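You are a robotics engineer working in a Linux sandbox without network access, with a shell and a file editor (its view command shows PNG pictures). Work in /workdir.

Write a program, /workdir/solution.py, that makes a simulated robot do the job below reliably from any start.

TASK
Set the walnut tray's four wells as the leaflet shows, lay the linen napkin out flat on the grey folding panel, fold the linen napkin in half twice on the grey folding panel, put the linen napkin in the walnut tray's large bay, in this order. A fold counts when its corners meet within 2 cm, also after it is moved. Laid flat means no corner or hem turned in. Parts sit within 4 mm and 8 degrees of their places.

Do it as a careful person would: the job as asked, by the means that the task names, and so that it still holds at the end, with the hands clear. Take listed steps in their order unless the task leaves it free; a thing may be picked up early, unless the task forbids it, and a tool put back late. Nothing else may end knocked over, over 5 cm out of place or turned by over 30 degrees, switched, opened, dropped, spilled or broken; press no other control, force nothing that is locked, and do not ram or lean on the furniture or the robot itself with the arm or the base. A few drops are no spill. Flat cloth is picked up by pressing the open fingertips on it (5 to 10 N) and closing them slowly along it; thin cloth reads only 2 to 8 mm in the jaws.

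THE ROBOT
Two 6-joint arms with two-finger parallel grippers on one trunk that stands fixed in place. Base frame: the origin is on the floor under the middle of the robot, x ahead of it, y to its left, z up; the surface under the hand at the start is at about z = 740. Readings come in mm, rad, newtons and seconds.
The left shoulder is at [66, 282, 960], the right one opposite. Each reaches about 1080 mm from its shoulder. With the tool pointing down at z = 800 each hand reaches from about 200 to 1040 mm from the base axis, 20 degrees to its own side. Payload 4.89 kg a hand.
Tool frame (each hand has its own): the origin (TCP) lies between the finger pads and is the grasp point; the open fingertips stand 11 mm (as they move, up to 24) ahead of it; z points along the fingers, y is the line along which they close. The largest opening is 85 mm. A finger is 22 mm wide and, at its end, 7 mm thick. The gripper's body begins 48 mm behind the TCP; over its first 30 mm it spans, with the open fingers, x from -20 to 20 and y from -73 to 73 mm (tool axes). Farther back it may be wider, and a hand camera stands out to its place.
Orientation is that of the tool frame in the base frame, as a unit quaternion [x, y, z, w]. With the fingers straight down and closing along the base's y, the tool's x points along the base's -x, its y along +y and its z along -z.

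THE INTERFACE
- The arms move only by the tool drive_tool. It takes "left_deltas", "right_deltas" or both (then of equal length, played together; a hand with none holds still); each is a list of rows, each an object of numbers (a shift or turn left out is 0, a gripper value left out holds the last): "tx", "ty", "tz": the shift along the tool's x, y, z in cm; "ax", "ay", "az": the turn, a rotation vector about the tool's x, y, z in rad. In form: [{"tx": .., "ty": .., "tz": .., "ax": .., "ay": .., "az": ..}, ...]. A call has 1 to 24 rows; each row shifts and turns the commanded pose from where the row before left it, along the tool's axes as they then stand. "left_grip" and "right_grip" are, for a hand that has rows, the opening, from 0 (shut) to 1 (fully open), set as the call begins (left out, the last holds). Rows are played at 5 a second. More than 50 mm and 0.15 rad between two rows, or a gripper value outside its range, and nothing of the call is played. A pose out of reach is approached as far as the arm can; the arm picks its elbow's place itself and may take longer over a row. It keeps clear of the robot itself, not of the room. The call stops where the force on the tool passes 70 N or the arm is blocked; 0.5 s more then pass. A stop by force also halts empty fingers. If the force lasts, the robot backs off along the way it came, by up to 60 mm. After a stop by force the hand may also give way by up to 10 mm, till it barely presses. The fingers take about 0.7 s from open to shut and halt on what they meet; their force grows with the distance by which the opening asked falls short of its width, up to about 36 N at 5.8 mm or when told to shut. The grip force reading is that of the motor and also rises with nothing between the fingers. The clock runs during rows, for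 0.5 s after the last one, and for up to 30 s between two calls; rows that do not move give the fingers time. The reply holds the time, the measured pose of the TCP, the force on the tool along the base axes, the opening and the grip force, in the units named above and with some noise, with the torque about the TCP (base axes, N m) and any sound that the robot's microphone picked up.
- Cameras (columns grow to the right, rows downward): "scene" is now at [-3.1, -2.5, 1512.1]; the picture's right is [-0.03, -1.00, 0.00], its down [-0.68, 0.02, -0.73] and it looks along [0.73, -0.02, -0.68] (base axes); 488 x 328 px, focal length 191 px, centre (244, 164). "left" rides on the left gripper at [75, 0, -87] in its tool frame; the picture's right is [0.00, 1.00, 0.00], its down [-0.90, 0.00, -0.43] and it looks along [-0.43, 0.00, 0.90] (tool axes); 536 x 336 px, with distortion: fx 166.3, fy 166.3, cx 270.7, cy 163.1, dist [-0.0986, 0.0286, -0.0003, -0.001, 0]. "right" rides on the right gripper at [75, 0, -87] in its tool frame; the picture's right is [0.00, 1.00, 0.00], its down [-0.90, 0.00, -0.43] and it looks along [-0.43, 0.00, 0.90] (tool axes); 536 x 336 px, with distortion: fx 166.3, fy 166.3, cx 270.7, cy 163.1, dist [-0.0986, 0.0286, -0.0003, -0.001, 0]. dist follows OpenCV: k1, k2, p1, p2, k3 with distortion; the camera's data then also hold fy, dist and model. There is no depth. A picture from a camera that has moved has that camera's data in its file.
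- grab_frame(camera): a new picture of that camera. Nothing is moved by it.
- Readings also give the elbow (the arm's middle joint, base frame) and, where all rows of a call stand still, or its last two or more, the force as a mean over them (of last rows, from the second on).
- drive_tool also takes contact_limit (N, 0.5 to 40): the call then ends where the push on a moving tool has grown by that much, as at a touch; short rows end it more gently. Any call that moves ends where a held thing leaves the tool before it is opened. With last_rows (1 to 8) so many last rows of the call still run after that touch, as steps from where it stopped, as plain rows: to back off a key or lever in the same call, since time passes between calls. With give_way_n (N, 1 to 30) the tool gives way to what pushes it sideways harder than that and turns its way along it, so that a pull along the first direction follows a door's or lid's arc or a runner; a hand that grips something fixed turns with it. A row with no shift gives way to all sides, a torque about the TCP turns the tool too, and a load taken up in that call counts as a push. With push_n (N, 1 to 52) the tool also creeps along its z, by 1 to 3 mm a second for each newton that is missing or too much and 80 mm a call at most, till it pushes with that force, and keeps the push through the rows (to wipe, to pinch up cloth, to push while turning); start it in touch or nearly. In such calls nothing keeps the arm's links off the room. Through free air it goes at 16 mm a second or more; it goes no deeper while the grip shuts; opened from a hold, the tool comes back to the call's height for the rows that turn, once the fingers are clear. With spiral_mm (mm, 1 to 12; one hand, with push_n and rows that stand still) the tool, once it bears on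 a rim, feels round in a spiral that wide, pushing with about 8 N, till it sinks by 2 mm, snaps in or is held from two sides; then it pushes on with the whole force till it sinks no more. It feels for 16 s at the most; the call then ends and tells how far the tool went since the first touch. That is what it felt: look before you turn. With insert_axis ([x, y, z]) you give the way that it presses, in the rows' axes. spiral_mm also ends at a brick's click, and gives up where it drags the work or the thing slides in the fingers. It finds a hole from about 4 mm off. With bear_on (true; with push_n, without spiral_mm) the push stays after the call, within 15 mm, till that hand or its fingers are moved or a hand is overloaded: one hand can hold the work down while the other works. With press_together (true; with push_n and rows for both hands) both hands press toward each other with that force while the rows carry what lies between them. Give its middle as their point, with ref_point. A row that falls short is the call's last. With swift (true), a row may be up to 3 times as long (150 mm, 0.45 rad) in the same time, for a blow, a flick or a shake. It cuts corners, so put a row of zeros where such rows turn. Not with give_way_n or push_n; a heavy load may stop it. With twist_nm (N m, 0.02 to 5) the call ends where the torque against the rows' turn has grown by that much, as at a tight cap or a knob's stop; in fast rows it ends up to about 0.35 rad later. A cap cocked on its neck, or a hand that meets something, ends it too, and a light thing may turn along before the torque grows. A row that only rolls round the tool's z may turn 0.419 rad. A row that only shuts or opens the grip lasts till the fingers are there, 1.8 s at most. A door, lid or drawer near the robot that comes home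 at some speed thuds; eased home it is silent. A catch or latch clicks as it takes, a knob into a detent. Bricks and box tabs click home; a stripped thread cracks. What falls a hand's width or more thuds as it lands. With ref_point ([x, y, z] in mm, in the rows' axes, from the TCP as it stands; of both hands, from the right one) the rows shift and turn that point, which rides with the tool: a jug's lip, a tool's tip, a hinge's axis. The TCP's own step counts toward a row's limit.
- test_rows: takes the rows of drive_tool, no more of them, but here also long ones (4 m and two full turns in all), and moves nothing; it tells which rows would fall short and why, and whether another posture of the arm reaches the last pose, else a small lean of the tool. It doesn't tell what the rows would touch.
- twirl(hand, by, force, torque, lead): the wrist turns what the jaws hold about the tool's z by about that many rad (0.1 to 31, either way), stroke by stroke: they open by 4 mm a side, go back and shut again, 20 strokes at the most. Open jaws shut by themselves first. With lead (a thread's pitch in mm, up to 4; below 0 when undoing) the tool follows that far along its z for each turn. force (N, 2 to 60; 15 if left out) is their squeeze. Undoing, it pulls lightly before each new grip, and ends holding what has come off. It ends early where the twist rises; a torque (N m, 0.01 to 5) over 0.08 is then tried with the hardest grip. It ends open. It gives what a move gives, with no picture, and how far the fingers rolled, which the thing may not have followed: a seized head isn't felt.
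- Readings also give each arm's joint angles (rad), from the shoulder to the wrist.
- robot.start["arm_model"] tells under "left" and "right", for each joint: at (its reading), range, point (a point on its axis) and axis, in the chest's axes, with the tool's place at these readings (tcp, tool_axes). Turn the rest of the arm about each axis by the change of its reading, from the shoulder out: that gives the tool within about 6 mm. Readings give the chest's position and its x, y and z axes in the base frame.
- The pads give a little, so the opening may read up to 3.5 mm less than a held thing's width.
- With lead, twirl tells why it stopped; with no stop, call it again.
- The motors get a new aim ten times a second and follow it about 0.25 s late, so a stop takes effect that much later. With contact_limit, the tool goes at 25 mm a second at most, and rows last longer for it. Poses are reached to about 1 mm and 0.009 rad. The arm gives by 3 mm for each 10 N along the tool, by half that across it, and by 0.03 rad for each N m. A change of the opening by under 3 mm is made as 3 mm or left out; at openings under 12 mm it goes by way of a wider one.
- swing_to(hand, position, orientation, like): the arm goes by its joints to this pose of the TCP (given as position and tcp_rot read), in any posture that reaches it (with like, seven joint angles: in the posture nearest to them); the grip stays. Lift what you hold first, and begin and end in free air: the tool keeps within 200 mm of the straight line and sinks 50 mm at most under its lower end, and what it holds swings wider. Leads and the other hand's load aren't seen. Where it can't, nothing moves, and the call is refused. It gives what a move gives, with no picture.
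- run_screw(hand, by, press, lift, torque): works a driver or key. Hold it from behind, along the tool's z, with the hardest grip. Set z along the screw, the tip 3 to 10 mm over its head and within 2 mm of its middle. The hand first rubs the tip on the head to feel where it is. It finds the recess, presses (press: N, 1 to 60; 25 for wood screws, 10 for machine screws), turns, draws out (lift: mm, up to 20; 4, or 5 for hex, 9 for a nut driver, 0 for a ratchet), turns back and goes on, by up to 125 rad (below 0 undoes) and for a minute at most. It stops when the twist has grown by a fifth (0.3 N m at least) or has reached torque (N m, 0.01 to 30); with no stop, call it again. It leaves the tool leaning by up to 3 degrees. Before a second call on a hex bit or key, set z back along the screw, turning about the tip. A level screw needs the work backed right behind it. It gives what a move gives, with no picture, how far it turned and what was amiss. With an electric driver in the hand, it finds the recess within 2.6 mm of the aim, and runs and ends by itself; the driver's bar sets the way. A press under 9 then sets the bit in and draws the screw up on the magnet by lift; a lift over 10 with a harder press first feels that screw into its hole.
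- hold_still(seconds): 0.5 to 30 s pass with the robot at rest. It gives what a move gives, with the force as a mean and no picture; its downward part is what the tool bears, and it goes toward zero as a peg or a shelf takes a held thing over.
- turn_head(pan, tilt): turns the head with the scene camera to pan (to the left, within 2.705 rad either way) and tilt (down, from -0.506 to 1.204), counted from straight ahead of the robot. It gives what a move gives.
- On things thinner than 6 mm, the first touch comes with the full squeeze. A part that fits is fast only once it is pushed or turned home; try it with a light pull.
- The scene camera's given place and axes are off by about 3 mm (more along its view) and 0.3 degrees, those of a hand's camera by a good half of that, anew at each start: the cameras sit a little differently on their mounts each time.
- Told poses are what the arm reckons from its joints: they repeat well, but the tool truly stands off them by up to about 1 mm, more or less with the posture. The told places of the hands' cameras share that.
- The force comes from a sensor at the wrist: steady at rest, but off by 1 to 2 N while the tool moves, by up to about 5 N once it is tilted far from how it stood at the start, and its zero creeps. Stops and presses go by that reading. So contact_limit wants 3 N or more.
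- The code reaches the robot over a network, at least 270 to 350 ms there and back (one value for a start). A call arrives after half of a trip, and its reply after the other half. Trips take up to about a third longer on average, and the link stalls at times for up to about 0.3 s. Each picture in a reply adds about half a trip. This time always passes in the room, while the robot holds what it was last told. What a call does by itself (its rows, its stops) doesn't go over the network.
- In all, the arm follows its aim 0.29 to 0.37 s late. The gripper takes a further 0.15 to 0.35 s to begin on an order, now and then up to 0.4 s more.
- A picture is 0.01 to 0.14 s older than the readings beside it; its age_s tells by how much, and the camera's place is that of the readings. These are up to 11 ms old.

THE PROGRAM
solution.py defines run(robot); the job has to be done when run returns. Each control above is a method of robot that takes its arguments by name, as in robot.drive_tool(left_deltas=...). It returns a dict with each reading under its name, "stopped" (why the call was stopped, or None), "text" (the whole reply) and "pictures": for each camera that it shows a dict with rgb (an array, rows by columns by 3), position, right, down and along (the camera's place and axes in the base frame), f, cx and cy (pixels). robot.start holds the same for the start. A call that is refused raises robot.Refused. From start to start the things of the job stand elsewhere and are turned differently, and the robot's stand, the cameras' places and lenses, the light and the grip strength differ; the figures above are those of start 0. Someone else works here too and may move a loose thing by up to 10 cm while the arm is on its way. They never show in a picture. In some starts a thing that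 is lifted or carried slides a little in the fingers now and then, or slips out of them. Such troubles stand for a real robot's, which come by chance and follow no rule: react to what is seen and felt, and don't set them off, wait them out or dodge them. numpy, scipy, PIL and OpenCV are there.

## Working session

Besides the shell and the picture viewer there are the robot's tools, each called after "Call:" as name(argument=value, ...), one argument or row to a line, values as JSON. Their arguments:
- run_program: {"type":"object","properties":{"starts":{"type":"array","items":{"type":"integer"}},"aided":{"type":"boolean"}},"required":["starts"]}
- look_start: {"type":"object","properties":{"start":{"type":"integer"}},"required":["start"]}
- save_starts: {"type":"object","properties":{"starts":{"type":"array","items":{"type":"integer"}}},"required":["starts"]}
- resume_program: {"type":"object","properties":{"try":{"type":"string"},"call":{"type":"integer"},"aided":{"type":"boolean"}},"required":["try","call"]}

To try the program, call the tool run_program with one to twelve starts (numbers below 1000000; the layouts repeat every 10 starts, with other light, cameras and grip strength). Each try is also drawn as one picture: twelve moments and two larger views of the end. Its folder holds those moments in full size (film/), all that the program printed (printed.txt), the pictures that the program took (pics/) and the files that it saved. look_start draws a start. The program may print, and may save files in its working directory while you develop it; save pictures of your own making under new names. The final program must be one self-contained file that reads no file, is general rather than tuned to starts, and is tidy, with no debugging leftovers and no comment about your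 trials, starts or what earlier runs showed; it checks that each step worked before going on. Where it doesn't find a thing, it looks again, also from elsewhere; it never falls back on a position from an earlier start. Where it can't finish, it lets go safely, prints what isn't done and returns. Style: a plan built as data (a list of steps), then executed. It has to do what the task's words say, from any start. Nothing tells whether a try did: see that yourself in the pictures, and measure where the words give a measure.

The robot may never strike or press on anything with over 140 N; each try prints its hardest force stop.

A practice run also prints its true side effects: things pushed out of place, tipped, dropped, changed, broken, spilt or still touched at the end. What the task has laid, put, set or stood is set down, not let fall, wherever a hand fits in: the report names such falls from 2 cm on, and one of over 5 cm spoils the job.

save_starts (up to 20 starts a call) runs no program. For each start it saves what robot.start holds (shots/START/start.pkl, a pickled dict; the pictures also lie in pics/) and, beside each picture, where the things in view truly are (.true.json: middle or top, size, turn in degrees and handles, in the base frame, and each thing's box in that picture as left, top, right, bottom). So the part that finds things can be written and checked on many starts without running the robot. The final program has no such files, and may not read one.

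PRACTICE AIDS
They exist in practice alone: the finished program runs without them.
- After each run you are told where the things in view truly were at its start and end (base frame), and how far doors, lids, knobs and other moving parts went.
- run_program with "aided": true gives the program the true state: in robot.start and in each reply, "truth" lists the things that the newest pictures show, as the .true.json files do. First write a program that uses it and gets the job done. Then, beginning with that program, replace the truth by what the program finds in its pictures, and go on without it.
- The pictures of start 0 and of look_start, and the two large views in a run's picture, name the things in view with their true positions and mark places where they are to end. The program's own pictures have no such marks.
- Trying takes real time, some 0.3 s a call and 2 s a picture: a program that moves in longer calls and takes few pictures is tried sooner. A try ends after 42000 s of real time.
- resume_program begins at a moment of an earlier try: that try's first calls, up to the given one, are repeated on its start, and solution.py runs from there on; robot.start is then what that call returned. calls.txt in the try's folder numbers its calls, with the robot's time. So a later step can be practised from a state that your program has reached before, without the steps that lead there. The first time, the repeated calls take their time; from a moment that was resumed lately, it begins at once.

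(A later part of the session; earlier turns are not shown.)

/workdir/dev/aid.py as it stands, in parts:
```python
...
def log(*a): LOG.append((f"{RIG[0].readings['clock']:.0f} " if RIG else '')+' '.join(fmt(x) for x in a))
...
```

```bash
cd /workdir && cat > dev/t75.py <<'E'
import glob,re,collections,numpy as np,sys
R=[]
for p in sorted(glob.glob(f'runs/{sys.argv[1]}_*/log.txt')):
    last=None
    for l in open(p):
        if l.startswith('TRIAL'): last=eval(l[6:])
        m=re.match(r'\d+ sight (\w+) flut -> \(\((-?[\d.]+) (-?[\d.]+)\)',l)
        if m and last and last['k']<20:
            dx=float(m.group(2))-(720,800)[last['k']%2]; dy=(float(m.group(3))+(70,130)[last['k']%2]+25)%50-25
            bad=abs(dx)>6 or abs(dy)>8 or last['th'] is None or last['th']>3
            R.append((bad,last))
            if bad: print(p[14:17],last['k'],last['hand'][0],[o[:1]+o[2:4]+o[5:] for o in last['o']],last['fs'],last['th'],round(dx),round(dy))
            last=None
for lo,hi in((0,.25),(.25,.45),(.45,.65),(.65,.85),(.85,1.05),(1.05,9)):
    X=[b for b,t in R if lo<=t['o'][-1][5]<hi]; Y=[b for b,t in R if lo<=(t['o'][-1][5]+t['o'][-1][3])/2<hi]; print(lo,hi,sum(X),len(X),'| mean of two',sum(Y),len(Y))
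E
python3 dev/t75.py 061
```

```text
672 0 l [[39.2, 39.1, 0.9, 1.0]] [1.2, 0.9, 1.4] 0.1 0 12
672 1 l [[39.2, 39.6, 0.6, 1.0], [38.8, 38.9, 1.3, 1.5]] [1.5, 0.9, 0.9] 0.4 0 11
672 2 l [[39.2, 39.6, 0.5, 0.7], [38.8, 38.9, 0.5, 0.6], [38.4, 38.9, 0.0, 0.4]] [0.5, 0.1, 0.4] 0.9 0 11
672 3 l [[39.2, 39.6, 0.5, 0.3], [38.8, 38.9, 0.6, 0.9], [38.4, 38.9, 0.7, 0.7], [38.0, 37.9, 1.0, 1.0]] [1.0, 1.0, 0.5] 0.1 0 11
672 4 l [[39.2, 39.1, 1.2, 0.9]] [0.8, 1.1, 0.9] 0.4 0 13
672 5 l [[39.2, 39.6, 0.1, 0.7], [38.8, 38.9, 0.8, 0.8]] [0.0, 0.7, 0.3] 0.3 0 12
672 6 l [[39.2, 39.6, 0.7, 0.4], [38.8, 38.9, 1.0, 0.4], [38.4, 38.9, 0.7, 0.5]] [0.6, 0.6, 0.8] 1.3 0 14
672 7 l [[39.2, 39.1, 0.0, 0.0], [38.8, 39.1, 0.1, 0.1], [38.4, 38.9, 0.9, 0.1], [38.0, 38.9, 0.3, 0.5]] [0.4, 0.5, 1.1] 0.1 -1 12
672 8 l [[39.2, 39.1, 0.6, 1.1]] [0.3, 0.4, 0.4] 1.0 -1 13
672 9 l [[39.2, 39.1, 0.6, 0.5], [38.8, 39.1, 0.4, 0.4]] [0.7, 0.1, 0.3] 0.1 0 12
672 10 l [[39.2, 39.6, 0.5, 0.6], [38.8, 38.9, 0.9, 0.4], [38.4, 38.9, 0.5, 0.9]] [0.4, 0.8, 0.3] 0.3 -1 13
672 11 l [[39.2, 39.6, 0.3, 0.7], [38.8, 38.9, 1.2, 0.6], [38.4, 38.9, 0.2, 1.0], [38.0, 37.9, 0.7, 0.7]] [0.8, 0.4, 0.7] 0.7 1 11
672 12 r [[39.2, 39.6, 0.8, 1.1]] [0.2, 0.9, 0.9] 1.2 1 12
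672 13 r [[39.2, 39.1, 0.1, 0.0], [38.8, 39.1, 0.1, 0.1]] [0.1, 0.1, 0.1] 0.4 -78 22
672 14 r [[39.2, 39.6, 0.8, 0.8], [38.8, 38.9, 0.6, 1.1], [38.4, 38.9, 0.2, 0.3]] [0.1, 0.5, 0.3] 0.5 0 12
672 15 r [[39.2, 39.6, 1.0, 0.3], [38.8, 38.9, 1.1, 0.7], [38.4, 37.2, 2.0, 2.0], [38.0, 38.4, 1.0, 1.4]] [1.2, 0.8, 1.3] 0.5 0 12
672 16 r [[39.2, 39.6, 0.7, 0.6]] [1.3, 0.7, 0.4] 1.3 0 12
672 17 r [[39.2, 39.6, 0.3, 0.8], [38.8, 38.9, 0.7, 1.0]] [0.5, 0.4, 0.6] 0.2 0 12
672 18 r [[39.2, 39.1, 0.5, 0.0], [38.8, 39.1, 0.1, 0.0], [38.4, 38.9, 0.4, 0.9]] [0.7, 1.5, 1.0] 0.1 0 12
672 19 r [[39.2, 39.6, 0.4, 0.7], [38.8, 38.9, 1.3, 1.3], [38.4, 39.1, 1.3, 1.4], [38.0, 38.4, 1.7, 0.8]] [1.0, 1.5, 1.0] 0.6 1 12
692 0 l [[39.2, 39.6, 0.8, 0.6]] [0.8, 0.9, 1.1] 0.3 1 10
692 1 l [[39.2, 39.6, 1.0, 0.9], [38.8, 38.8, 0.4, 0.7]] [0.1, 0.5, 1.4] 0.7 0 9
692 2 l [[39.2, 39.6, 0.5, 0.3], [38.8, 38.8, 0.7, 0.9], [38.4, 40.8, 0.1, 0.8]] [0.4, 0.8, 0.7] 0.0 -2 10
692 4 l [[39.2, 39.2, 0.9, 1.0]] [0.8, 1.3, 0.9] 0.8 -1 10
692 5 l [[39.2, 39.6, 0.5, 0.6], [38.8, 38.8, 0.8, 1.0]] [0.2, 0.1, 1.2] -0.2 2 8
692 6 l [[39.2, 39.6, 0.0, 0.7], [38.8, 38.8, 1.0, 0.8], [38.4, 37.2, 1.5, 1.9]] [1.9, 1.2, 1.8] 0.5 -1 11
692 8 l [[39.2, 39.2, 0.2, 0.9]] [0.3, 0.5, 0.4] 0.5 -2 10
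692 9 l [[39.2, 39.2, 0.6, 0.2], [38.8, 39.2, 0.2, 0.3]] [0.9, 0.7, 0.5] 0.1 1 8
692 10 l [[39.2, 39.6, 0.6, 0.7], [38.8, 38.8, 0.2, 0.3], [38.4, 38.8, 0.6, 1.4]] [1.0, 0.6, 1.3] 0.2 -2 10
692 11 l [[39.2, 39.6, 0.8, 0.8], [38.8, 38.8, 0.6, 0.2], [38.4, 38.8, 0.3, 0.1], [38.0, 38.0, 0.7, 1.0]] [1.1, 0.6, 0.8] 0.2 2 9
692 12 r [[39.2, 39.6, 0.9, 1.4]] [1.1, 1.1, 1.0] 0.0 0 10
692 13 r [[39.2, 39.6, 0.1, 0.2], [38.8, 38.8, 0.9, 1.3]] [0.7, 1.0, 0.8] -0.1 -1 10
692 14 r [[39.2, 39.6, 0.3, 0.2], [38.8, 38.8, 1.0, 0.2], [38.4, 38.8, 0.2, 0.5]] [0.5, 0.4, 0.3] 0.2 -1 10
692 15 r [[39.2, 39.6, 1.2, 1.3], [38.8, 38.8, 1.2, 1.3], [38.4, 37.2, 1.8, 1.0], [38.0, 38.4, 0.9, 1.5]] [0.7, 0.6, 0.8] 0.1 0 10
692 16 r [[39.2, 39.6, 0.7, 1.0]] [1.1, 1.5, 0.6] 0.1 -1 9
692 17 r [[39.2, 39.6, 0.8, 0.6], [38.8, 38.8, 0.7, 0.8]] [0.5, 0.2, 0.0] 1.3 0 10
692 18 r [[39.2, 39.6, 0.6, 0.7], [38.8, 38.8, 0.9, 1.1], [38.4, 39.2, 0.9, 0.8]] [0.5, 0.9, 0.3] 0.9 -1 10
692 19 r [[39.2, 39.2, 0.9, 0.8], [38.8, 39.6, 0.3, 1.5], [38.4, 38.8, 0.6, 0.9], [38.0, 38.0, 0.7, 0.6]] [0.2, 1.1, 0.4] 0.2 0 10
695 5 l [[39.2, 39.1, 0.6, 0.2], [38.8, 39.6, 0.0, 0.8]] [0.0, 0.0, 0.1] 0.8 -81 14
695 8 l [[39.2, 38.9, 0.2, 0.1]] [0.0, 0.1, 0.0] 0.5 82 -5
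695 11 l [[39.2, 39.6, 0.4, 0.2], [38.8, 38.9, 0.3, 0.4], [38.4, 38.9, 0.5, 0.6], [38.0, 38.4, 0.9, 0.7]] [0.8, 0.9, 0.5] 1.0 0 8
695 12 r [[39.2, 39.6, 0.3, 0.5]] [0.0, 0.1, 0.1] 0.3 63 -3
695 14 r [[39.2, 39.1, 0.9, 0.3], [38.8, 39.1, 0.6, 1.0], [38.4, 38.4, 0.4, 0.8]] [0.2, 0.2, 0.9] 0.8 0 8
695 16 r [[39.2, 39.6, 1.4, 1.2]] [1.2, 0.8, 0.6] 0.3 -1 8
695 17 r [[39.2, 39.6, 0.9, 0.6], [38.8, 38.9, 1.0, 1.2]] [0.9, 1.6, 1.0] 0.5 0 8
695 19 r [[39.2, 39.6, 0.5, 0.3], [38.8, 38.9, 0.7, 0.0], [38.4, 38.9, 1.0, 1.1], [38.0, 37.9, 0.8, 0.7]] [0.8, 0.1, 0.8] 0.0 1 8
774 0 l [[39.2, 39.6, 0.1, 1.0]] [0.8, 0.4, 0.1] 31.5 -5 -6
774 1 l [[39.2, 39.6, 0.2, 1.0], [38.8, 38.8, 1.3, 1.0]] [0.1, 0.1, 0.0] 0.3 -85 4
774 2 l [[39.2, 39.6, 1.0, 0.7], [38.8, 38.8, 0.7, 0.9], [38.4, 48.0, 1.6, 1.2]] [0.8, 0.8, 0.5] 0.0 0 9
774 3 l [[39.2, 39.6, 0.9, 0.6], [38.8, 38.8, 0.6, 1.1], [38.4, 37.2, 1.6, 1.3], [38.0, 38.4, 1.0, 0.4]] [1.2, 0.1, 0.1] None -52 -12
774 4 l [[39.2, 39.6, 0.7, 0.5]] [1.0, 0.8, 0.8] 0.5 0 10
774 5 l [[39.2, 39.6, 0.6, 0.6], [38.8, 38.8, 1.0, 1.0]] [0.8, 0.5, 1.0] 0.3 0 10
774 6 l [[39.2, 39.6, 0.8, 0.3], [38.8, 38.8, 1.1, 0.4], [38.4, 39.2, 0.3, 0.4]] [0.7, 0.6, 0.3] 0.8 0 9
774 7 l [[39.2, 39.6, 0.8, 0.1], [38.8, 39.2, 0.1, 0.9], [38.4, 38.8, 1.4, 0.9], [38.0, 38.4, 0.9, 1.0]] [1.0, 0.7, 0.9] 0.0 0 10
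774 8 l [[39.2, 39.2, 0.9, 1.1]] [0.9, 1.0, 0.6] 0.9 -2 9
774 9 l [[39.2, 39.6, 0.2, 1.0], [38.8, 38.8, 1.1, 0.8]] [1.0, 0.6, 0.8] 0.2 0 10
774 10 l [[39.2, 39.6, 0.8, 0.8], [38.8, 38.8, 1.2, 0.7], [38.4, 38.8, 0.1, 0.8]] [1.4, 0.9, 0.7] 0.1 0 10
774 11 l [[39.2, 39.6, 0.8, 0.3], [38.8, 39.6, 0.5, 0.2], [38.4, 38.8, 0.4, 0.2], [38.0, 38.0, 1.0, 1.1]] [0.9, 0.8, 0.9] 0.4 -1 10
774 12 r [[39.2, 39.6, 0.1, 0.4]] [0.5, 0.0, 0.5] 0.3 -1 10
774 13 r [[39.2, 39.2, 0.1, 0.1], [38.8, 39.2, 0.1, 0.1]] [0.1, 0.0, 0.0] -0.7 -80 20
774 14 r [[39.2, 39.6, 1.0, 0.6], [38.8, 38.8, 0.6, 0.4], [38.4, 38.8, 0.8, 0.4]] [0.5, 0.5, 0.2] 0.6 -2 9
774 15 r [[39.2, 39.2, 0.9, 0.5], [38.8, 39.2, 0.2, 0.4], [38.4, 38.4, 0.2, 0.8], [38.0, 38.4, 0.4, 1.2]] [0.9, 1.1, 0.6] 0.1 -1 10
774 16 r [[39.2, 39.2, 0.7, 0.2]] [0.5, 0.2, 0.4] 0.2 0 10
774 17 r [[39.2, 39.2, 0.2, 0.2], [38.8, 39.6, 0.6, 0.8]] [0.2, 1.3, 0.0] 0.1 0 10
774 18 r [[39.2, 39.6, 0.0, 0.5], [38.8, 38.8, 0.8, 0.5], [38.4, 38.8, 1.0, 0.8]] [0.7, 0.3, 0.7] 0.5 0 10
774 19 r [[39.2, 39.6, 0.0, 0.0], [38.8, 38.8, 1.1, 0.8], [38.4, 39.2, 1.8, 0.8], [38.0, 38.4, 1.2, 1.1]] [0.1, 0.1, 0.0] 0.1 -81 20
775 0 l [[39.2, 39.3, 1.5, 0.6]] [0.5, 0.5, 0.5] 0.3 1 10
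775 1 l [[39.2, 39.6, 0.9, 0.2], [38.8, 39.3, 0.7, 1.2]] [0.8, 1.0, 1.0] -0.1 -1 10
775 2 l [[39.2, 39.3, 1.8, 1.0], [38.8, 39.3, 1.0, 1.1], [38.4, 37.6, 1.9, 2.1]] [1.5, 2.0, 1.7] 0.1 0 10
775 3 l [[39.2, 39.6, 0.8, 1.1], [38.8, 38.9, 0.6, 0.9], [38.4, 38.9, 0.5, 0.8], [38.0, 34.3, 19.1, 0.7]] [1.3, 0.8, 0.5] 0.4 -1 10
775 4 l [[39.2, 39.3, 0.3, 0.7]] [0.8, 0.4, 0.5] -0.4 0 11
775 5 l [[39.2, 39.6, 0.8, 0.5], [38.8, 38.9, 0.7, 0.4]] [1.1, 0.2, 0.6] -0.1 0 11
775 6 l [[39.2, 39.6, 0.0, 0.8], [38.8, 38.9, 0.7, 1.1], [38.4, 38.9, 0.1, 0.1]] [0.6, 0.8, 0.5] 0.3 1 10
775 7 l [[39.2, 39.6, 1.0, 1.4], [38.8, 38.9, 0.9, 1.4], [38.4, 39.3, 0.1, 1.2], [38.0, 35.3, 22.1, 1.3]] [1.3, 1.2, 1.4] 0.7 0 11
775 8 l [[39.2, 39.3, 0.3, 1.3]] [0.7, 0.1, 0.5] -0.1 0 10
775 9 l [[39.2, 39.6, 0.6, 0.7], [38.8, 38.9, 0.5, 0.8]] [0.2, 0.9, 1.2] 0.3 0 11
775 10 l [[39.2, 39.6, 0.3, 1.0], [38.8, 38.9, 1.6, 0.8], [38.4, 39.3, 0.7, 0.9]] [0.5, 0.8, 1.2] 0.2 -1 9
775 11 l [[39.2, 39.3, 0.1, 0.7], [38.8, 36.0, 22.2, 0.1], [38.4, 38.9, 1.4, 1.3], [38.0, 37.6, 1.6, 2.1]] [1.6, 1.9, 1.9] 0.0 -1 11
775 12 r [[39.2, 39.6, 1.3, 0.6]] [0.5, 0.8, 0.6] 0.6 0 10
775 13 r [[39.2, 39.6, 1.0, 0.7], [38.8, 39.3, 0.8, 1.1]] [0.9, 1.0, 0.7] -0.2 -1 10
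775 14 r [[39.2, 39.3, 0.7, 0.6], [38.8, 39.6, 0.1, 0.9], [38.4, 38.9, 1.1, 0.8]] [0.6, 0.6, 0.7] 1.7 0 10
775 15 r [[39.2, 39.6, 0.7, 0.4], [38.8, 38.9, 0.8, 0.9], [38.4, 38.9, 0.1, 0.2], [38.0, 38.3, 1.0, 0.6]] [1.0, 0.6, 0.9] -0.2 0 10
775 16 r [[39.2, 39.6, 0.2, 0.8]] [0.7, 0.1, 0.6] -0.1 0 10
775 17 r [[39.2, 39.6, 0.5, 0.4], [38.8, 38.9, 1.2, 0.9]] [1.3, 0.6, 0.3] 0.7 0 10
775 18 r [[39.2, 39.6, 0.2, 0.4], [38.8, 38.9, 1.1, 1.0], [38.4, 39.3, 0.5, 0.8]] [0.7, 0.8, 1.5] 0.7 0 10
775 19 r [[39.2, 39.6, 0.2, 0.5], [38.8, 39.6, 0.3, 0.6], [38.4, 38.9, 0.9, 0.9], [38.0, 38.0, 0.5, 1.0]] [0.7, 1.2, 0.9] -0.2 -1 11
778 0 l [[39.2, 39.2, 0.8, 0.7]] [0.7, 1.0, 0.3] 0.6 -1 11
778 1 l [[39.2, 39.2, 1.2, 1.3], [38.8, 38.2, 1.9, 1.7]] [1.9, 1.6, 1.9] 0.2 0 12
778 2 l [[39.2, 39.6, 0.6, 0.6], [38.8, 38.9, 0.8, 0.7], [38.4, 37.4, 2.2, 2.3]] [1.7, 1.7, 2.4] 0.6 0 12
778 3 l [[39.2, 39.6, 0.9, 1.1], [38.8, 38.9, 0.8, 0.8], [38.4, 37.4, 1.4, 2.0], [38.0, 37.1, 2.5, 2.3]] [2.1, 2.3, 2.2] -0.3 -1 11
778 4 l [[39.2, 39.2, 1.3, 0.8]] [0.9, 0.9, 0.8] 0.7 1 12
778 5 l [[39.2, 39.6, 0.0, 0.5], [38.8, 39.2, 0.1, 0.8]] [0.4, 0.5, 0.6] 0.5 -2 11
778 6 l [[39.2, 39.6, 0.7, 0.4], [38.8, 38.9, 1.1, 1.4], [38.4, 37.4, 2.5, 2.6]] [2.3, 2.5, 1.8] 0.1 0 11
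778 7 l [[39.2, 39.6, 1.2, 1.2], [38.8, 39.6, 1.7, 1.1], [38.4, 37.1, 2.5, 2.1], [38.0, 37.1, 2.8, 2.3]] [2.7, 2.6, 2.1] 0.2 0 11
778 8 l [[39.2, 39.2, 0.9, 0.9]] [1.2, 0.5, 0.6] 1.0 0 11
778 9 l [[39.2, 39.2, 0.9, 0.7], [38.8, 37.4, 3.0, 2.1]] [1.6, 1.7, 2.0] 0.5 0 10
778 10 l [[39.2, 39.6, 0.8, 0.9], [38.8, 38.9, 0.9, 1.0], [38.4, 37.4, 2.1, 1.9]] [2.2, 2.3, 2.5] 0.2 1 11
778 11 l [[39.2, 39.6, 0.7, 0.8], [38.8, 38.9, 1.0, 1.1], [38.4, 37.4, 2.0, 2.8], [38.0, 37.1, 2.5, 2.3]] [2.3, 2.1, 2.4] 0.4 1 11
778 12 r [[39.2, 39.6, 0.7, 0.5]] [0.8, 0.2, 0.3] 0.0 0 11
778 13 r [[39.2, 39.6, 0.9, 0.5], [38.8, 38.9, 0.7, 0.8]] [0.4, 1.4, 0.6] 0.1 0 10
778 14 r [[39.2, 39.6, 0.8, 0.6], [38.8, 38.9, 0.8, 1.0], [38.4, 39.2, 1.2, 0.9]] [0.6, 0.8, 0.7] 0.0 1 10
778 15 r [[39.2, 39.2, 0.7, 0.5], [38.8, 39.2, 0.6, 0.6], [38.4, 38.9, 1.3, 1.1], [38.0, 37.4, 1.7, 1.8]] [2.0, 1.9, 2.0] 0.8 1 10
778 16 r [[39.2, 39.6, 0.5, 1.4]] [0.8, 1.0, 1.0] 0.5 0 11
778 17 r [[39.2, 39.6, 0.6, 0.5], [38.8, 38.9, 1.2, 1.2]] [0.6, 1.3, 0.9] 0.7 0 10
778 18 r [[39.2, 39.6, 0.0, 0.7], [38.8, 38.9, 0.8, 1.5], [38.4, 37.4, 2.5, 2.2]] [1.9, 2.1, 2.3] 0.2 0 11
778 19 r [[39.2, 39.6, 0.5, 0.8], [38.8, 38.9, 1.1, 1.2], [38.4, 37.4, 1.7, 2.5], [38.0, 37.4, 2.2, 1.8]] [1.7, 2.3, 2.1] 0.4 0 9
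779 0 l [[39.2, 39.6, 0.3, 1.2]] [0.8, 0.2, 0.6] 1.2 0 15
779 1 l [[39.2, 39.6, 0.4, 0.7], [38.8, 38.8, 0.8, 1.6]] [1.1, 0.8, 1.0] 0.4 -1 14
779 2 l [[39.2, 39.6, 1.0, 1.1], [38.8, 38.8, 0.8, 1.3], [38.4, 39.2, 0.0, 1.3]] [1.1, 0.8, 0.9] 0.5 0 13
779 3 l [[39.2, 39.6, 0.0, 0.8], [38.8, 38.8, 0.7, 1.3], [38.4, 40.0, 0.1, 3.7], [38.0, 37.6, 1.3, 1.7]] [1.5, 1.6, 0.9] 0.5 0 14
779 4 l [[39.2, 39.6, 1.1, 0.4]] [0.3, 0.4, 1.0] 0.6 0 13
779 5 l [[39.2, 39.6, 1.3, 1.5], [38.8, 38.8, 0.6, 0.7]] [0.9, 1.0, 0.8] 0.4 -1 14
779 6 l [[39.2, 39.2, 1.0, 0.6], [38.8, 37.6, 1.3, 1.5], [38.4, 38.8, 1.0, 0.7]] [1.7, 0.6, 1.1] 1.2 0 15
779 7 l [[39.2, 39.6, 0.7, 1.0], [38.8, 38.8, 1.1, 1.0], [38.4, 37.2, 1.5, 1.9], [38.0, 38.4, 0.6, 1.2]] [1.1, 0.7, 0.8] 0.0 0 14
779 8 l [[39.2, 39.6, 0.6, 0.8]] [0.7, 0.5, 1.2] 0.2 0 14
779 9 l [[39.2, 39.6, 1.2, 0.7], [38.8, 38.8, 1.5, 1.0]] [1.2, 0.9, 1.0] 0.7 -1 14
779 10 l [[39.2, 39.2, 0.9, 0.6], [38.8, 39.6, 0.9, 0.9], [38.4, 38.8, 0.7, 1.5]] [1.5, 0.7, 1.1] -0.1 1 14
779 11 l [[39.2, 39.6, 0.3, 0.6], [38.8, 38.8, 0.9, 1.4], [38.4, 37.2, 1.7, 2.0], [38.0, 38.4, 1.3, 0.7]] [0.5, 0.9, 0.9] 0.3 2 13
779 12 r [[39.2, 39.6, 0.8, 0.7]] [1.2, 1.3, 1.4] 0.0 -2 13
779 13 r [[39.2, 39.6, 0.4, 0.6], [38.8, 38.8, 0.6, 1.1]] [1.4, 0.6, 0.8] 0.7 0 12
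779 14 r [[39.2, 39.6, 0.9, 1.2], [38.8, 38.8, 0.7, 0.6], [38.4, 37.2, 2.0, 2.0]] [1.6, 1.1, 1.8] 0.2 0 13
779 15 r [[39.2, 39.6, 1.0, 0.7], [38.8, 38.8, 1.0, 0.7], [38.4, 38.8, 0.1, 0.5], [38.0, 38.4, 0.5, 0.9]] [0.7, 0.8, 1.0] 0.5 0 13
779 16 r [[39.2, 39.6, 0.3, 0.6]] [0.3, 0.2, 0.8] 0.1 0 13
779 17 r [[39.2, 39.6, 1.5, 0.6], [38.8, 38.8, 0.7, 0.6]] [1.1, 1.2, 1.2] 0.8 1 12
779 18 r [[39.2, 39.2, 0.7, 0.4], [38.8, 37.6, 1.6, 1.9], [38.4, 38.8, 1.1, 0.7]] [0.6, 1.0, 1.1] -0.2 0 12
779 19 r [[39.2, 39.6, 0.7, 0.6], [38.8, 38.8, 1.2, 1.3], [38.4, 37.2, 1.7, 2.0], [38.0, 38.4, 0.9, 1.2]] [1.7, 0.7, 0.9] 0.8 0 13
780 0 l [[39.2, 39.7, 0.6, 0.9]] [0.6, 1.1, 0.3] 0.1 0 10
780 1 l [[39.2, 39.7, 0.4, 0.7], [38.8, 39.1, 0.9, 0.9]] [1.0, 0.9, 0.9] 0.8 1 8
780 2 l [[39.2, 39.7, 0.4, 0.7], [38.8, 39.1, 1.9, 1.0], [38.4, 38.9, 0.5, 0.8]] [0.7, 1.0, 1.1] 0.0 -2 10
780 4 l [[39.2, 39.7, 0.6, 0.3]] [0.4, 0.2, 0.7] 0.5 0 11
780 6 l [[39.2, 39.7, 0.9, 0.7], [38.8, 39.7, 0.9, 0.7], [38.4, 45.2, 0.2, 1.2]] [0.9, 1.0, 0.4] 0.7 -1 11
780 8 l [[39.2, 39.7, 0.8, 0.7]] [0.9, 0.8, 0.8] -0.1 -1 9
780 9 l [[39.2, 39.7, 1.2, 0.5], [38.8, 39.1, 1.4, 0.9]] [1.1, 1.7, 0.9] 1.4 0 8
780 10 l [[39.2, 39.7, 1.1, 1.1], [38.8, 39.1, 1.2, 1.1], [38.4, 39.7, 0.5, 1.7]] [1.1, 1.2, 1.2] 0.3 -1 10
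780 11 l [[39.2, 39.7, 0.8, 0.8], [38.8, 39.1, 0.7, 1.1], [38.4, 37.7, 16.7, 0.7], [38.0, 38.9, 1.6, 1.0]] [1.6, 1.5, 1.4] -0.1 2 12
780 12 r [[39.2, 39.7, 1.1, 1.3]] [1.1, 1.0, 1.3] -0.3 0 10
780 13 r [[39.2, 40.0, 1.3, 1.1], [38.8, 39.1, 1.2, 1.0]] [1.2, 0.6, 1.3] 0.4 0 10
780 14 r [[39.2, 39.7, 0.3, 0.7], [38.8, 39.1, 1.5, 1.3], [38.4, 38.9, 1.5, 1.4]] [0.9, 1.5, 1.8] 0.3 -2 11
780 15 r [[39.2, 39.7, 1.4, 1.3], [38.8, 39.1, 1.2, 0.3], [38.4, 38.3, 0.3, 1.5], [38.0, 36.8, 15.3, 0.5]] [0.9, 0.9, 0.8] 0.7 0 10
780 16 r [[39.2, 40.0, 1.4, 1.1]] [1.1, 1.1, 1.2] 0.1 -1 11
780 17 r [[39.2, 39.7, 0.0, 0.8], [38.8, 39.1, 1.0, 1.0]] [0.9, 1.1, 1.1] 0.2 0 10
780 18 r [[39.2, 39.1, 1.2, 1.3], [38.8, 40.0, 0.7, 1.2], [38.4, 38.9, 1.1, 1.0]] [1.3, 0.7, 0.5] 0.1 0 10
780 19 r [[39.2, 40.0, 1.4, 0.9], [38.8, 39.1, 1.1, 1.0], [38.4, 38.9, 1.5, 0.7], [38.0, 38.3, 1.6, 1.7]] [0.8, 1.5, 1.3] 0.2 0 11
781 0 l [[39.2, 39.4, 0.3, 0.6]] [0.7, 0.7, 0.1] 0.2 -1 16
781 1 l [[39.2, 39.4, 1.3, 0.2], [38.8, 38.8, 0.7, 1.0]] [0.8, 0.6, 0.6] 0.3 -1 15
781 2 l [[39.2, 39.4, 1.0, 1.3], [38.8, 39.1, 1.5, 1.0], [38.4, 38.8, 0.1, 0.7]] [1.0, 0.7, 1.8] 0.5 1 15
781 3 l [[39.2, 39.4, 0.7, 1.0], [38.8, 39.4, 1.0, 1.4], [38.4, 39.1, 1.6, 1.5], [38.0, 38.4, 1.0, 1.5]] [1.4, 0.9, 1.1] 0.3 -2 15
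781 4 l [[39.2, 39.4, 1.0, 0.7]] [0.6, 0.2, 0.5] 0.5 2 15
781 5 l [[39.2, 39.4, 0.1, 0.3], [38.8, 38.8, 0.7, 1.0]] [0.0, 0.0, 0.0] None -142 24
781 6 l [[39.2, 39.4, 1.0, 0.7], [38.8, 38.8, 1.0, 1.2], [38.4, 47.9, 0.7, 1.2]] [1.2, 1.1, 1.1] 0.0 0 16
781 7 l [[39.2, 39.4, 0.5, 0.8], [38.8, 38.8, 0.6, 1.9], [38.4, 39.4, 4.1, 0.9], [38.0, 38.4, 2.2, 1.8]] [1.5, 1.5, 0.8] 1.0 -2 14
781 8 l [[39.2, 39.1, 0.6, 0.7]] [0.4, 0.8, 0.6] 0.1 1 15
781 9 l [[39.2, 39.4, 0.6, 0.4], [38.8, 38.8, 1.1, 1.3]] [1.3, 1.0, 1.1] 9.4 0 15
781 10 l [[39.2, 39.4, 0.3, 0.6], [38.8, 38.8, 1.3, 1.6], [38.4, 43.9, 1.5, 1.1]] [1.3, 1.1, 0.5] 0.2 2 15
781 11 l [[39.2, 39.4, 1.4, 0.5], [38.8, 38.8, 1.2, 0.5], [38.4, 37.1, 2.0, 2.4], [38.0, 38.4, 1.4, 1.4]] [1.0, 0.1, 0.1] None -58 -7
781 12 r [[39.2, 39.4, 0.9, 0.7]] [0.9, 0.6, 0.4] 1.0 0 14
781 13 r [[39.2, 39.4, 0.8, 0.9], [38.8, 38.8, 0.8, 1.3]] [1.1, 0.7, 1.1] 0.0 0 15
781 14 r [[39.2, 39.4, 0.8, 0.2], [38.8, 38.8, 0.9, 0.9], [38.4, 47.9, 0.0, 1.1]] [0.1, 0.1, 0.1] None 34 11
781 15 r [[39.2, 39.4, 0.7, 0.8], [38.8, 38.8, 1.0, 0.5], [38.4, 48.3, 0.0, 1.3], [38.0, 36.4, 20.1, 0.7]] [0.3, 1.1, 0.6] 0.1 -1 14
781 16 r [[39.2, 39.1, 1.4, 1.3]] [0.8, 1.0, 0.8] 0.1 2 14
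781 17 r [[39.2, 39.1, 0.8, 0.5], [38.8, 37.7, 2.5, 2.2]] [1.8, 1.7, 1.7] 0.5 1 14
781 18 r [[39.2, 39.4, 0.2, 0.4], [38.8, 38.8, 1.0, 1.2], [38.4, 48.3, 0.0, 0.8]] [0.6, 0.7, 1.1] 0.3 0 14
781 19 r [[39.2, 39.1, 0.7, 1.0], [38.8, 39.4, 0.8, 1.1], [38.4, 38.8, 0.8, 0.9], [38.0, 38.1, 1.5, 1.5]] [1.0, 0.9, 1.6] 0.4 0 15
782 0 l [[39.2, 39.6, 0.8, 0.9]] [0.9, 0.8, 1.0] 0.1 0 10
782 1 l [[39.2, 39.6, 0.8, 1.5], [38.8, 39.3, 0.8, 0.9]] [0.9, 1.2, 0.6] 0.6 2 9
782 2 l [[39.2, 39.6, 0.4, 0.5], [38.8, 39.6, 0.1, 1.2], [38.4, 38.7, 1.6, 1.8]] [1.1, 1.0, 0.9] 0.4 -2 10
782 3 l [[39.2, 39.6, 0.9, 0.4], [38.8, 39.3, 1.4, 1.4], [38.4, 38.7, 1.1, 1.4], [38.0, 38.4, 1.4, 1.8]] [2.4, 1.4, 1.4] 0.8 1 8
782 4 l [[39.2, 39.6, 1.1, 1.1]] [1.0, 1.3, 1.1] 0.6 -1 10
782 5 l [[39.2, 39.6, 1.3, 0.9], [38.8, 39.3, 1.0, 0.4]] [0.9, 0.6, 1.2] 0.0 1 9
782 6 l [[39.2, 39.3, 0.9, 0.6], [38.8, 39.6, 1.3, 0.7], [38.4, 38.7, 1.0, 0.9]] [0.9, 0.6, 0.7] 0.6 -2 10
782 8 l [[39.2, 39.3, 0.9, 0.8]] [0.8, 0.8, 0.8] 0.6 -1 11
782 9 l [[39.2, 39.6, 0.4, 0.7], [38.8, 39.3, 0.9, 0.7]] [1.0, 0.8, 1.3] 0.2 1 9
782 10 l [[39.2, 39.3, 1.1, 1.0], [38.8, 39.6, 0.1, 0.6], [38.4, 39.3, 1.2, 1.6]] [0.5, 0.6, 1.3] -0.2 -1 11
782 11 l [[39.2, 39.3, 0.7, 0.6], [38.8, 39.3, 0.6, 0.7], [38.4, 38.7, 1.2, 1.3], [38.0, 38.4, 1.1, 2.3]] [0.9, 1.2, 1.0] -0.1 2 11
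782 12 r [[39.2, 39.6, 1.5, 1.3]] [1.3, 1.3, 1.3] 0.6 0 11
782 13 r [[39.2, 39.6, 0.6, 0.7], [38.8, 39.3, 1.0, 1.1]] [1.2, 0.8, 1.3] 0.8 0 11
782 14 r [[39.2, 39.6, 1.0, 0.9], [38.8, 39.3, 0.1, 0.7], [38.4, 39.3, 1.0, 1.1]] [0.4, 0.9, 1.3] 0.4 -1 10
782 15 r [[39.2, 39.6, 1.1, 1.0], [38.8, 39.3, 0.0, 1.2], [38.4, 38.7, 0.8, 0.7], [38.0, 38.4, 2.2, 1.0]] [1.1, 0.8, 1.4] 0.6 -1 11
782 16 r [[39.2, 39.6, 0.6, 0.9]] [0.4, 0.6, 0.1] 0.7 -1 10
782 17 r [[39.2, 39.6, 0.8, 1.1], [38.8, 39.3, 1.1, 1.7]] [0.7, 1.0, 0.7] 0.9 0 10
782 18 r [[39.2, 39.6, 0.2, 1.1], [38.8, 39.3, 0.1, 1.0], [38.4, 38.7, 1.2, 1.2]] [1.3, 0.5, 0.0] 0.2 0 11
782 19 r [[39.2, 39.3, 0.6, 1.2], [38.8, 37.2, 18.3, 0.3], [38.4, 39.3, 1.2, 1.1], [38.0, 38.7, 1.2, 1.1]] [1.4, 1.0, 1.7] 0.2 1 10
784 0 l [[39.2, 39.2, 0.4, 0.9]] [0.0, 1.2, 0.6] 0.2 0 14
784 1 l [[39.2, 39.7, 0.9, 0.8], [38.8, 38.7, 0.5, 1.2]] [1.0, 1.2, 0.8] 0.3 -1 13
784 2 l [[39.2, 39.7, 0.8, 0.7], [38.8, 38.7, 0.8, 1.5], [38.4, 38.1, 1.3, 1.7]] [2.0, 1.9, 1.6] 0.9 2 13
784 3 l [[39.2, 39.7, 1.6, 1.2], [38.8, 38.7, 0.7, 1.8], [38.4, 38.4, 0.1, 0.6], [38.0, 38.7, 0.4, 0.2]] [0.4, 0.8, 0.3] 0.8 -2 12
784 4 l [[39.2, 39.2, 0.0, 0.1]] [0.0, 0.0, 0.1] 0.3 79 4
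784 5 l [[39.2, 39.2, 0.3, 0.0], [38.8, 39.2, 0.1, 0.0]] [0.0, 0.0, 0.2] 31.0 9 24
784 6 l [[39.2, 39.7, 0.6, 0.9], [38.8, 38.7, 0.6, 1.0], [38.4, 39.2, 1.2, 0.6]] [1.2, 1.1, 1.2] 0.2 0 14
784 7 l [[39.2, 39.2, 1.1, 0.8], [38.8, 39.7, 1.1, 0.5], [38.4, 37.1, 1.4, 2.0], [38.0, 38.4, 1.9, 1.2]] [1.0, 0.3, 0.8] 0.2 -1 13
784 8 l [[39.2, 39.7, 0.6, 0.3]] [0.2, 0.5, 0.1] -0.3 0 14
784 9 l [[39.2, 39.2, 0.2, 0.1], [38.8, 39.2, 0.1, 0.0]] [0.0, 0.1, 0.1] 1.1 -79 24
784 10 l [[39.2, 39.7, 0.8, 0.9], [38.8, 38.7, 0.8, 0.8], [38.4, 37.1, 1.9, 1.8]] [1.5, 0.8, 1.4] 1.5 1 13
784 11 l [[39.2, 39.2, 0.6, 0.1], [38.8, 39.2, 0.7, 1.0], [38.4, 38.4, 0.4, 0.3], [38.0, 36.5, 1.9, 2.0]] [1.3, 1.8, 1.9] 0.1 0 13
784 12 r [[39.2, 39.7, 1.0, 0.8]] [0.4, 0.5, 0.3] 0.7 0 12
784 13 r [[39.2, 39.7, 0.5, 0.5], [38.8, 38.7, 0.7, 0.7]] [0.3, 0.3, 0.3] -0.4 -1 12
784 14 r [[39.2, 39.7, 0.4, 0.5], [38.8, 38.7, 0.8, 0.3], [38.4, 38.7, 0.3, 0.9]] [0.2, 0.2, 1.0] 0.5 0 12
784 15 r [[39.2, 39.7, 1.0, 0.6], [38.8, 38.7, 0.7, 1.1], [38.4, 37.1, 1.9, 1.9], [38.0, 38.4, 0.8, 0.4]] [1.4, 1.0, 0.2] None 9 -13
784 16 r [[39.2, 39.2, 1.2, 1.1]] [1.0, 1.5, 1.1] 0.8 0 12
784 17 r [[39.2, 39.7, 2.0, 1.4], [38.8, 38.7, 1.1, 0.7]] [0.9, 1.0, 1.7] -0.2 0 12
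784 18 r [[39.2, 39.7, 1.5, 1.4], [38.8, 38.7, 1.0, 1.5], [38.4, 37.1, 1.9, 1.0]] [1.4, 2.0, 1.6] -0.1 -1 12
784 19 r [[39.2, 39.2, 0.3, 0.9], [38.8, 37.6, 1.1, 1.5], [38.4, 38.7, 0.8, 0.7], [38.0, 38.1, 0.5, 1.4]] [1.1, 1.3, 0.7] 1.0 -1 13
785 0 l [[39.2, 39.7, 0.8, 0.9]] [1.3, 1.4, 1.6] 0.1 0 9
785 1 l [[39.2, 39.9, 0.7, 0.6], [38.8, 39.3, 1.6, 1.7]] [1.4, 0.9, 1.6] 0.8 0 10
785 2 l [[39.2, 39.7, 0.7, 0.9], [38.8, 38.9, 1.1, 1.4], [38.4, 38.9, 0.0, 1.6]] [1.1, 0.6, 0.8] 0.0 0 9
785 3 l [[39.2, 39.3, 0.3, 0.1], [38.8, 39.3, 0.2, 1.3], [38.4, 38.9, 1.6, 1.5], [38.0, 38.0, 1.9, 1.7]] [1.7, 2.2, 1.3] 0.7 1 10
785 4 l [[39.2, 39.7, 0.7, 0.8]] [0.4, 1.2, 1.3] 0.0 0 9
785 5 l [[39.2, 39.7, 0.7, 0.8], [38.8, 38.9, 0.4, 0.4]] [1.0, 2.3, 0.1] 24.2 -21 6
785 6 l [[39.2, 39.7, 1.1, 0.3], [38.8, 39.3, 1.2, 0.8], [38.4, 38.0, 2.7, 1.5]] [2.6, 2.9, 2.3] 0.7 0 9
785 7 l [[39.2, 39.7, 0.8, 0.5], [38.8, 39.3, 1.3, 0.4], [38.4, 39.3, 0.1, 1.0], [38.0, 39.9, 0.0, 1.5]] [1.2, 0.7, 1.1] 0.1 -1 10
785 8 l [[39.2, 39.7, 1.0, 1.2]] [0.4, 1.2, 0.9] 0.3 0 9
785 9 l [[39.2, 39.7, 0.6, 1.1], [38.8, 39.3, 0.8, 1.8]] [0.7, 1.2, 1.6] 0.3 0 10
785 10 l [[39.2, 39.3, 0.5, 0.6], [38.8, 39.7, 0.6, 1.3], [38.4, 38.9, 0.5, 0.9]] [1.0, 0.0, 0.1] 30.3 -1 -20
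785 11 l [[39.2, 39.7, 0.7, 0.8], [38.8, 39.3, 0.9, 0.8], [38.4, 38.9, 0.5, 0.6], [38.0, 38.0, 0.8, 1.1]] [1.1, 0.9, 1.1] 0.3 -2 11
785 12 r [[39.2, 39.7, 0.7, 0.4]] [0.1, 0.6, 0.1] 0.1 0 10
785 13 r [[39.2, 39.9, 0.8, 0.6], [38.8, 39.3, 1.0, 1.2]] [1.7, 1.5, 0.1] 29.7 2 -2
785 14 r [[39.2, 39.7, 0.5, 1.1], [38.8, 39.3, 1.0, 1.3], [38.4, 39.3, 0.5, 1.1]] [1.2, 1.4, 0.9] 0.2 0 10
785 15 r [[39.2, 39.7, 1.3, 0.8], [38.8, 38.9, 0.9, 1.2], [38.4, 38.4, 0.1, 0.5], [38.0, 38.0, 0.8, 1.4]] [0.2, 0.7, 1.6] 0.7 1 11
785 16 r [[39.2, 39.7, 0.9, 0.8]] [0.5, 0.1, 1.2] 0.6 0 10
785 17 r [[39.2, 39.7, 0.3, 1.1], [38.8, 39.3, 0.8, 1.2]] [0.9, 1.0, 1.0] 1.1 0 10
785 18 r [[39.2, 39.3, 1.0, 0.6], [38.8, 39.3, 0.6, 1.0], [38.4, 38.9, 1.5, 1.3]] [1.0, 1.3, 1.1] 1.1 -1 10
785 19 r [[39.2, 39.7, 0.8, 0.7], [38.8, 39.3, 1.4, 0.9], [38.4, 33.6, 11.9, 0.7], [38.0, 38.9, 1.6, 1.6]] [1.2, 0.8, 0.7] 0.0 -1 10
0 0.25 9 9 | mean of two 8 9
0.25 0.45 16 19 | mean of two 18 22
0.45 0.65 17 21 | mean of two 23 25
0.65 0.85 46 48 | mean of two 40 43
0.85 1.05 41 42 | mean of two 46 46
1.05 9 93 101 | mean of two 84 92
```

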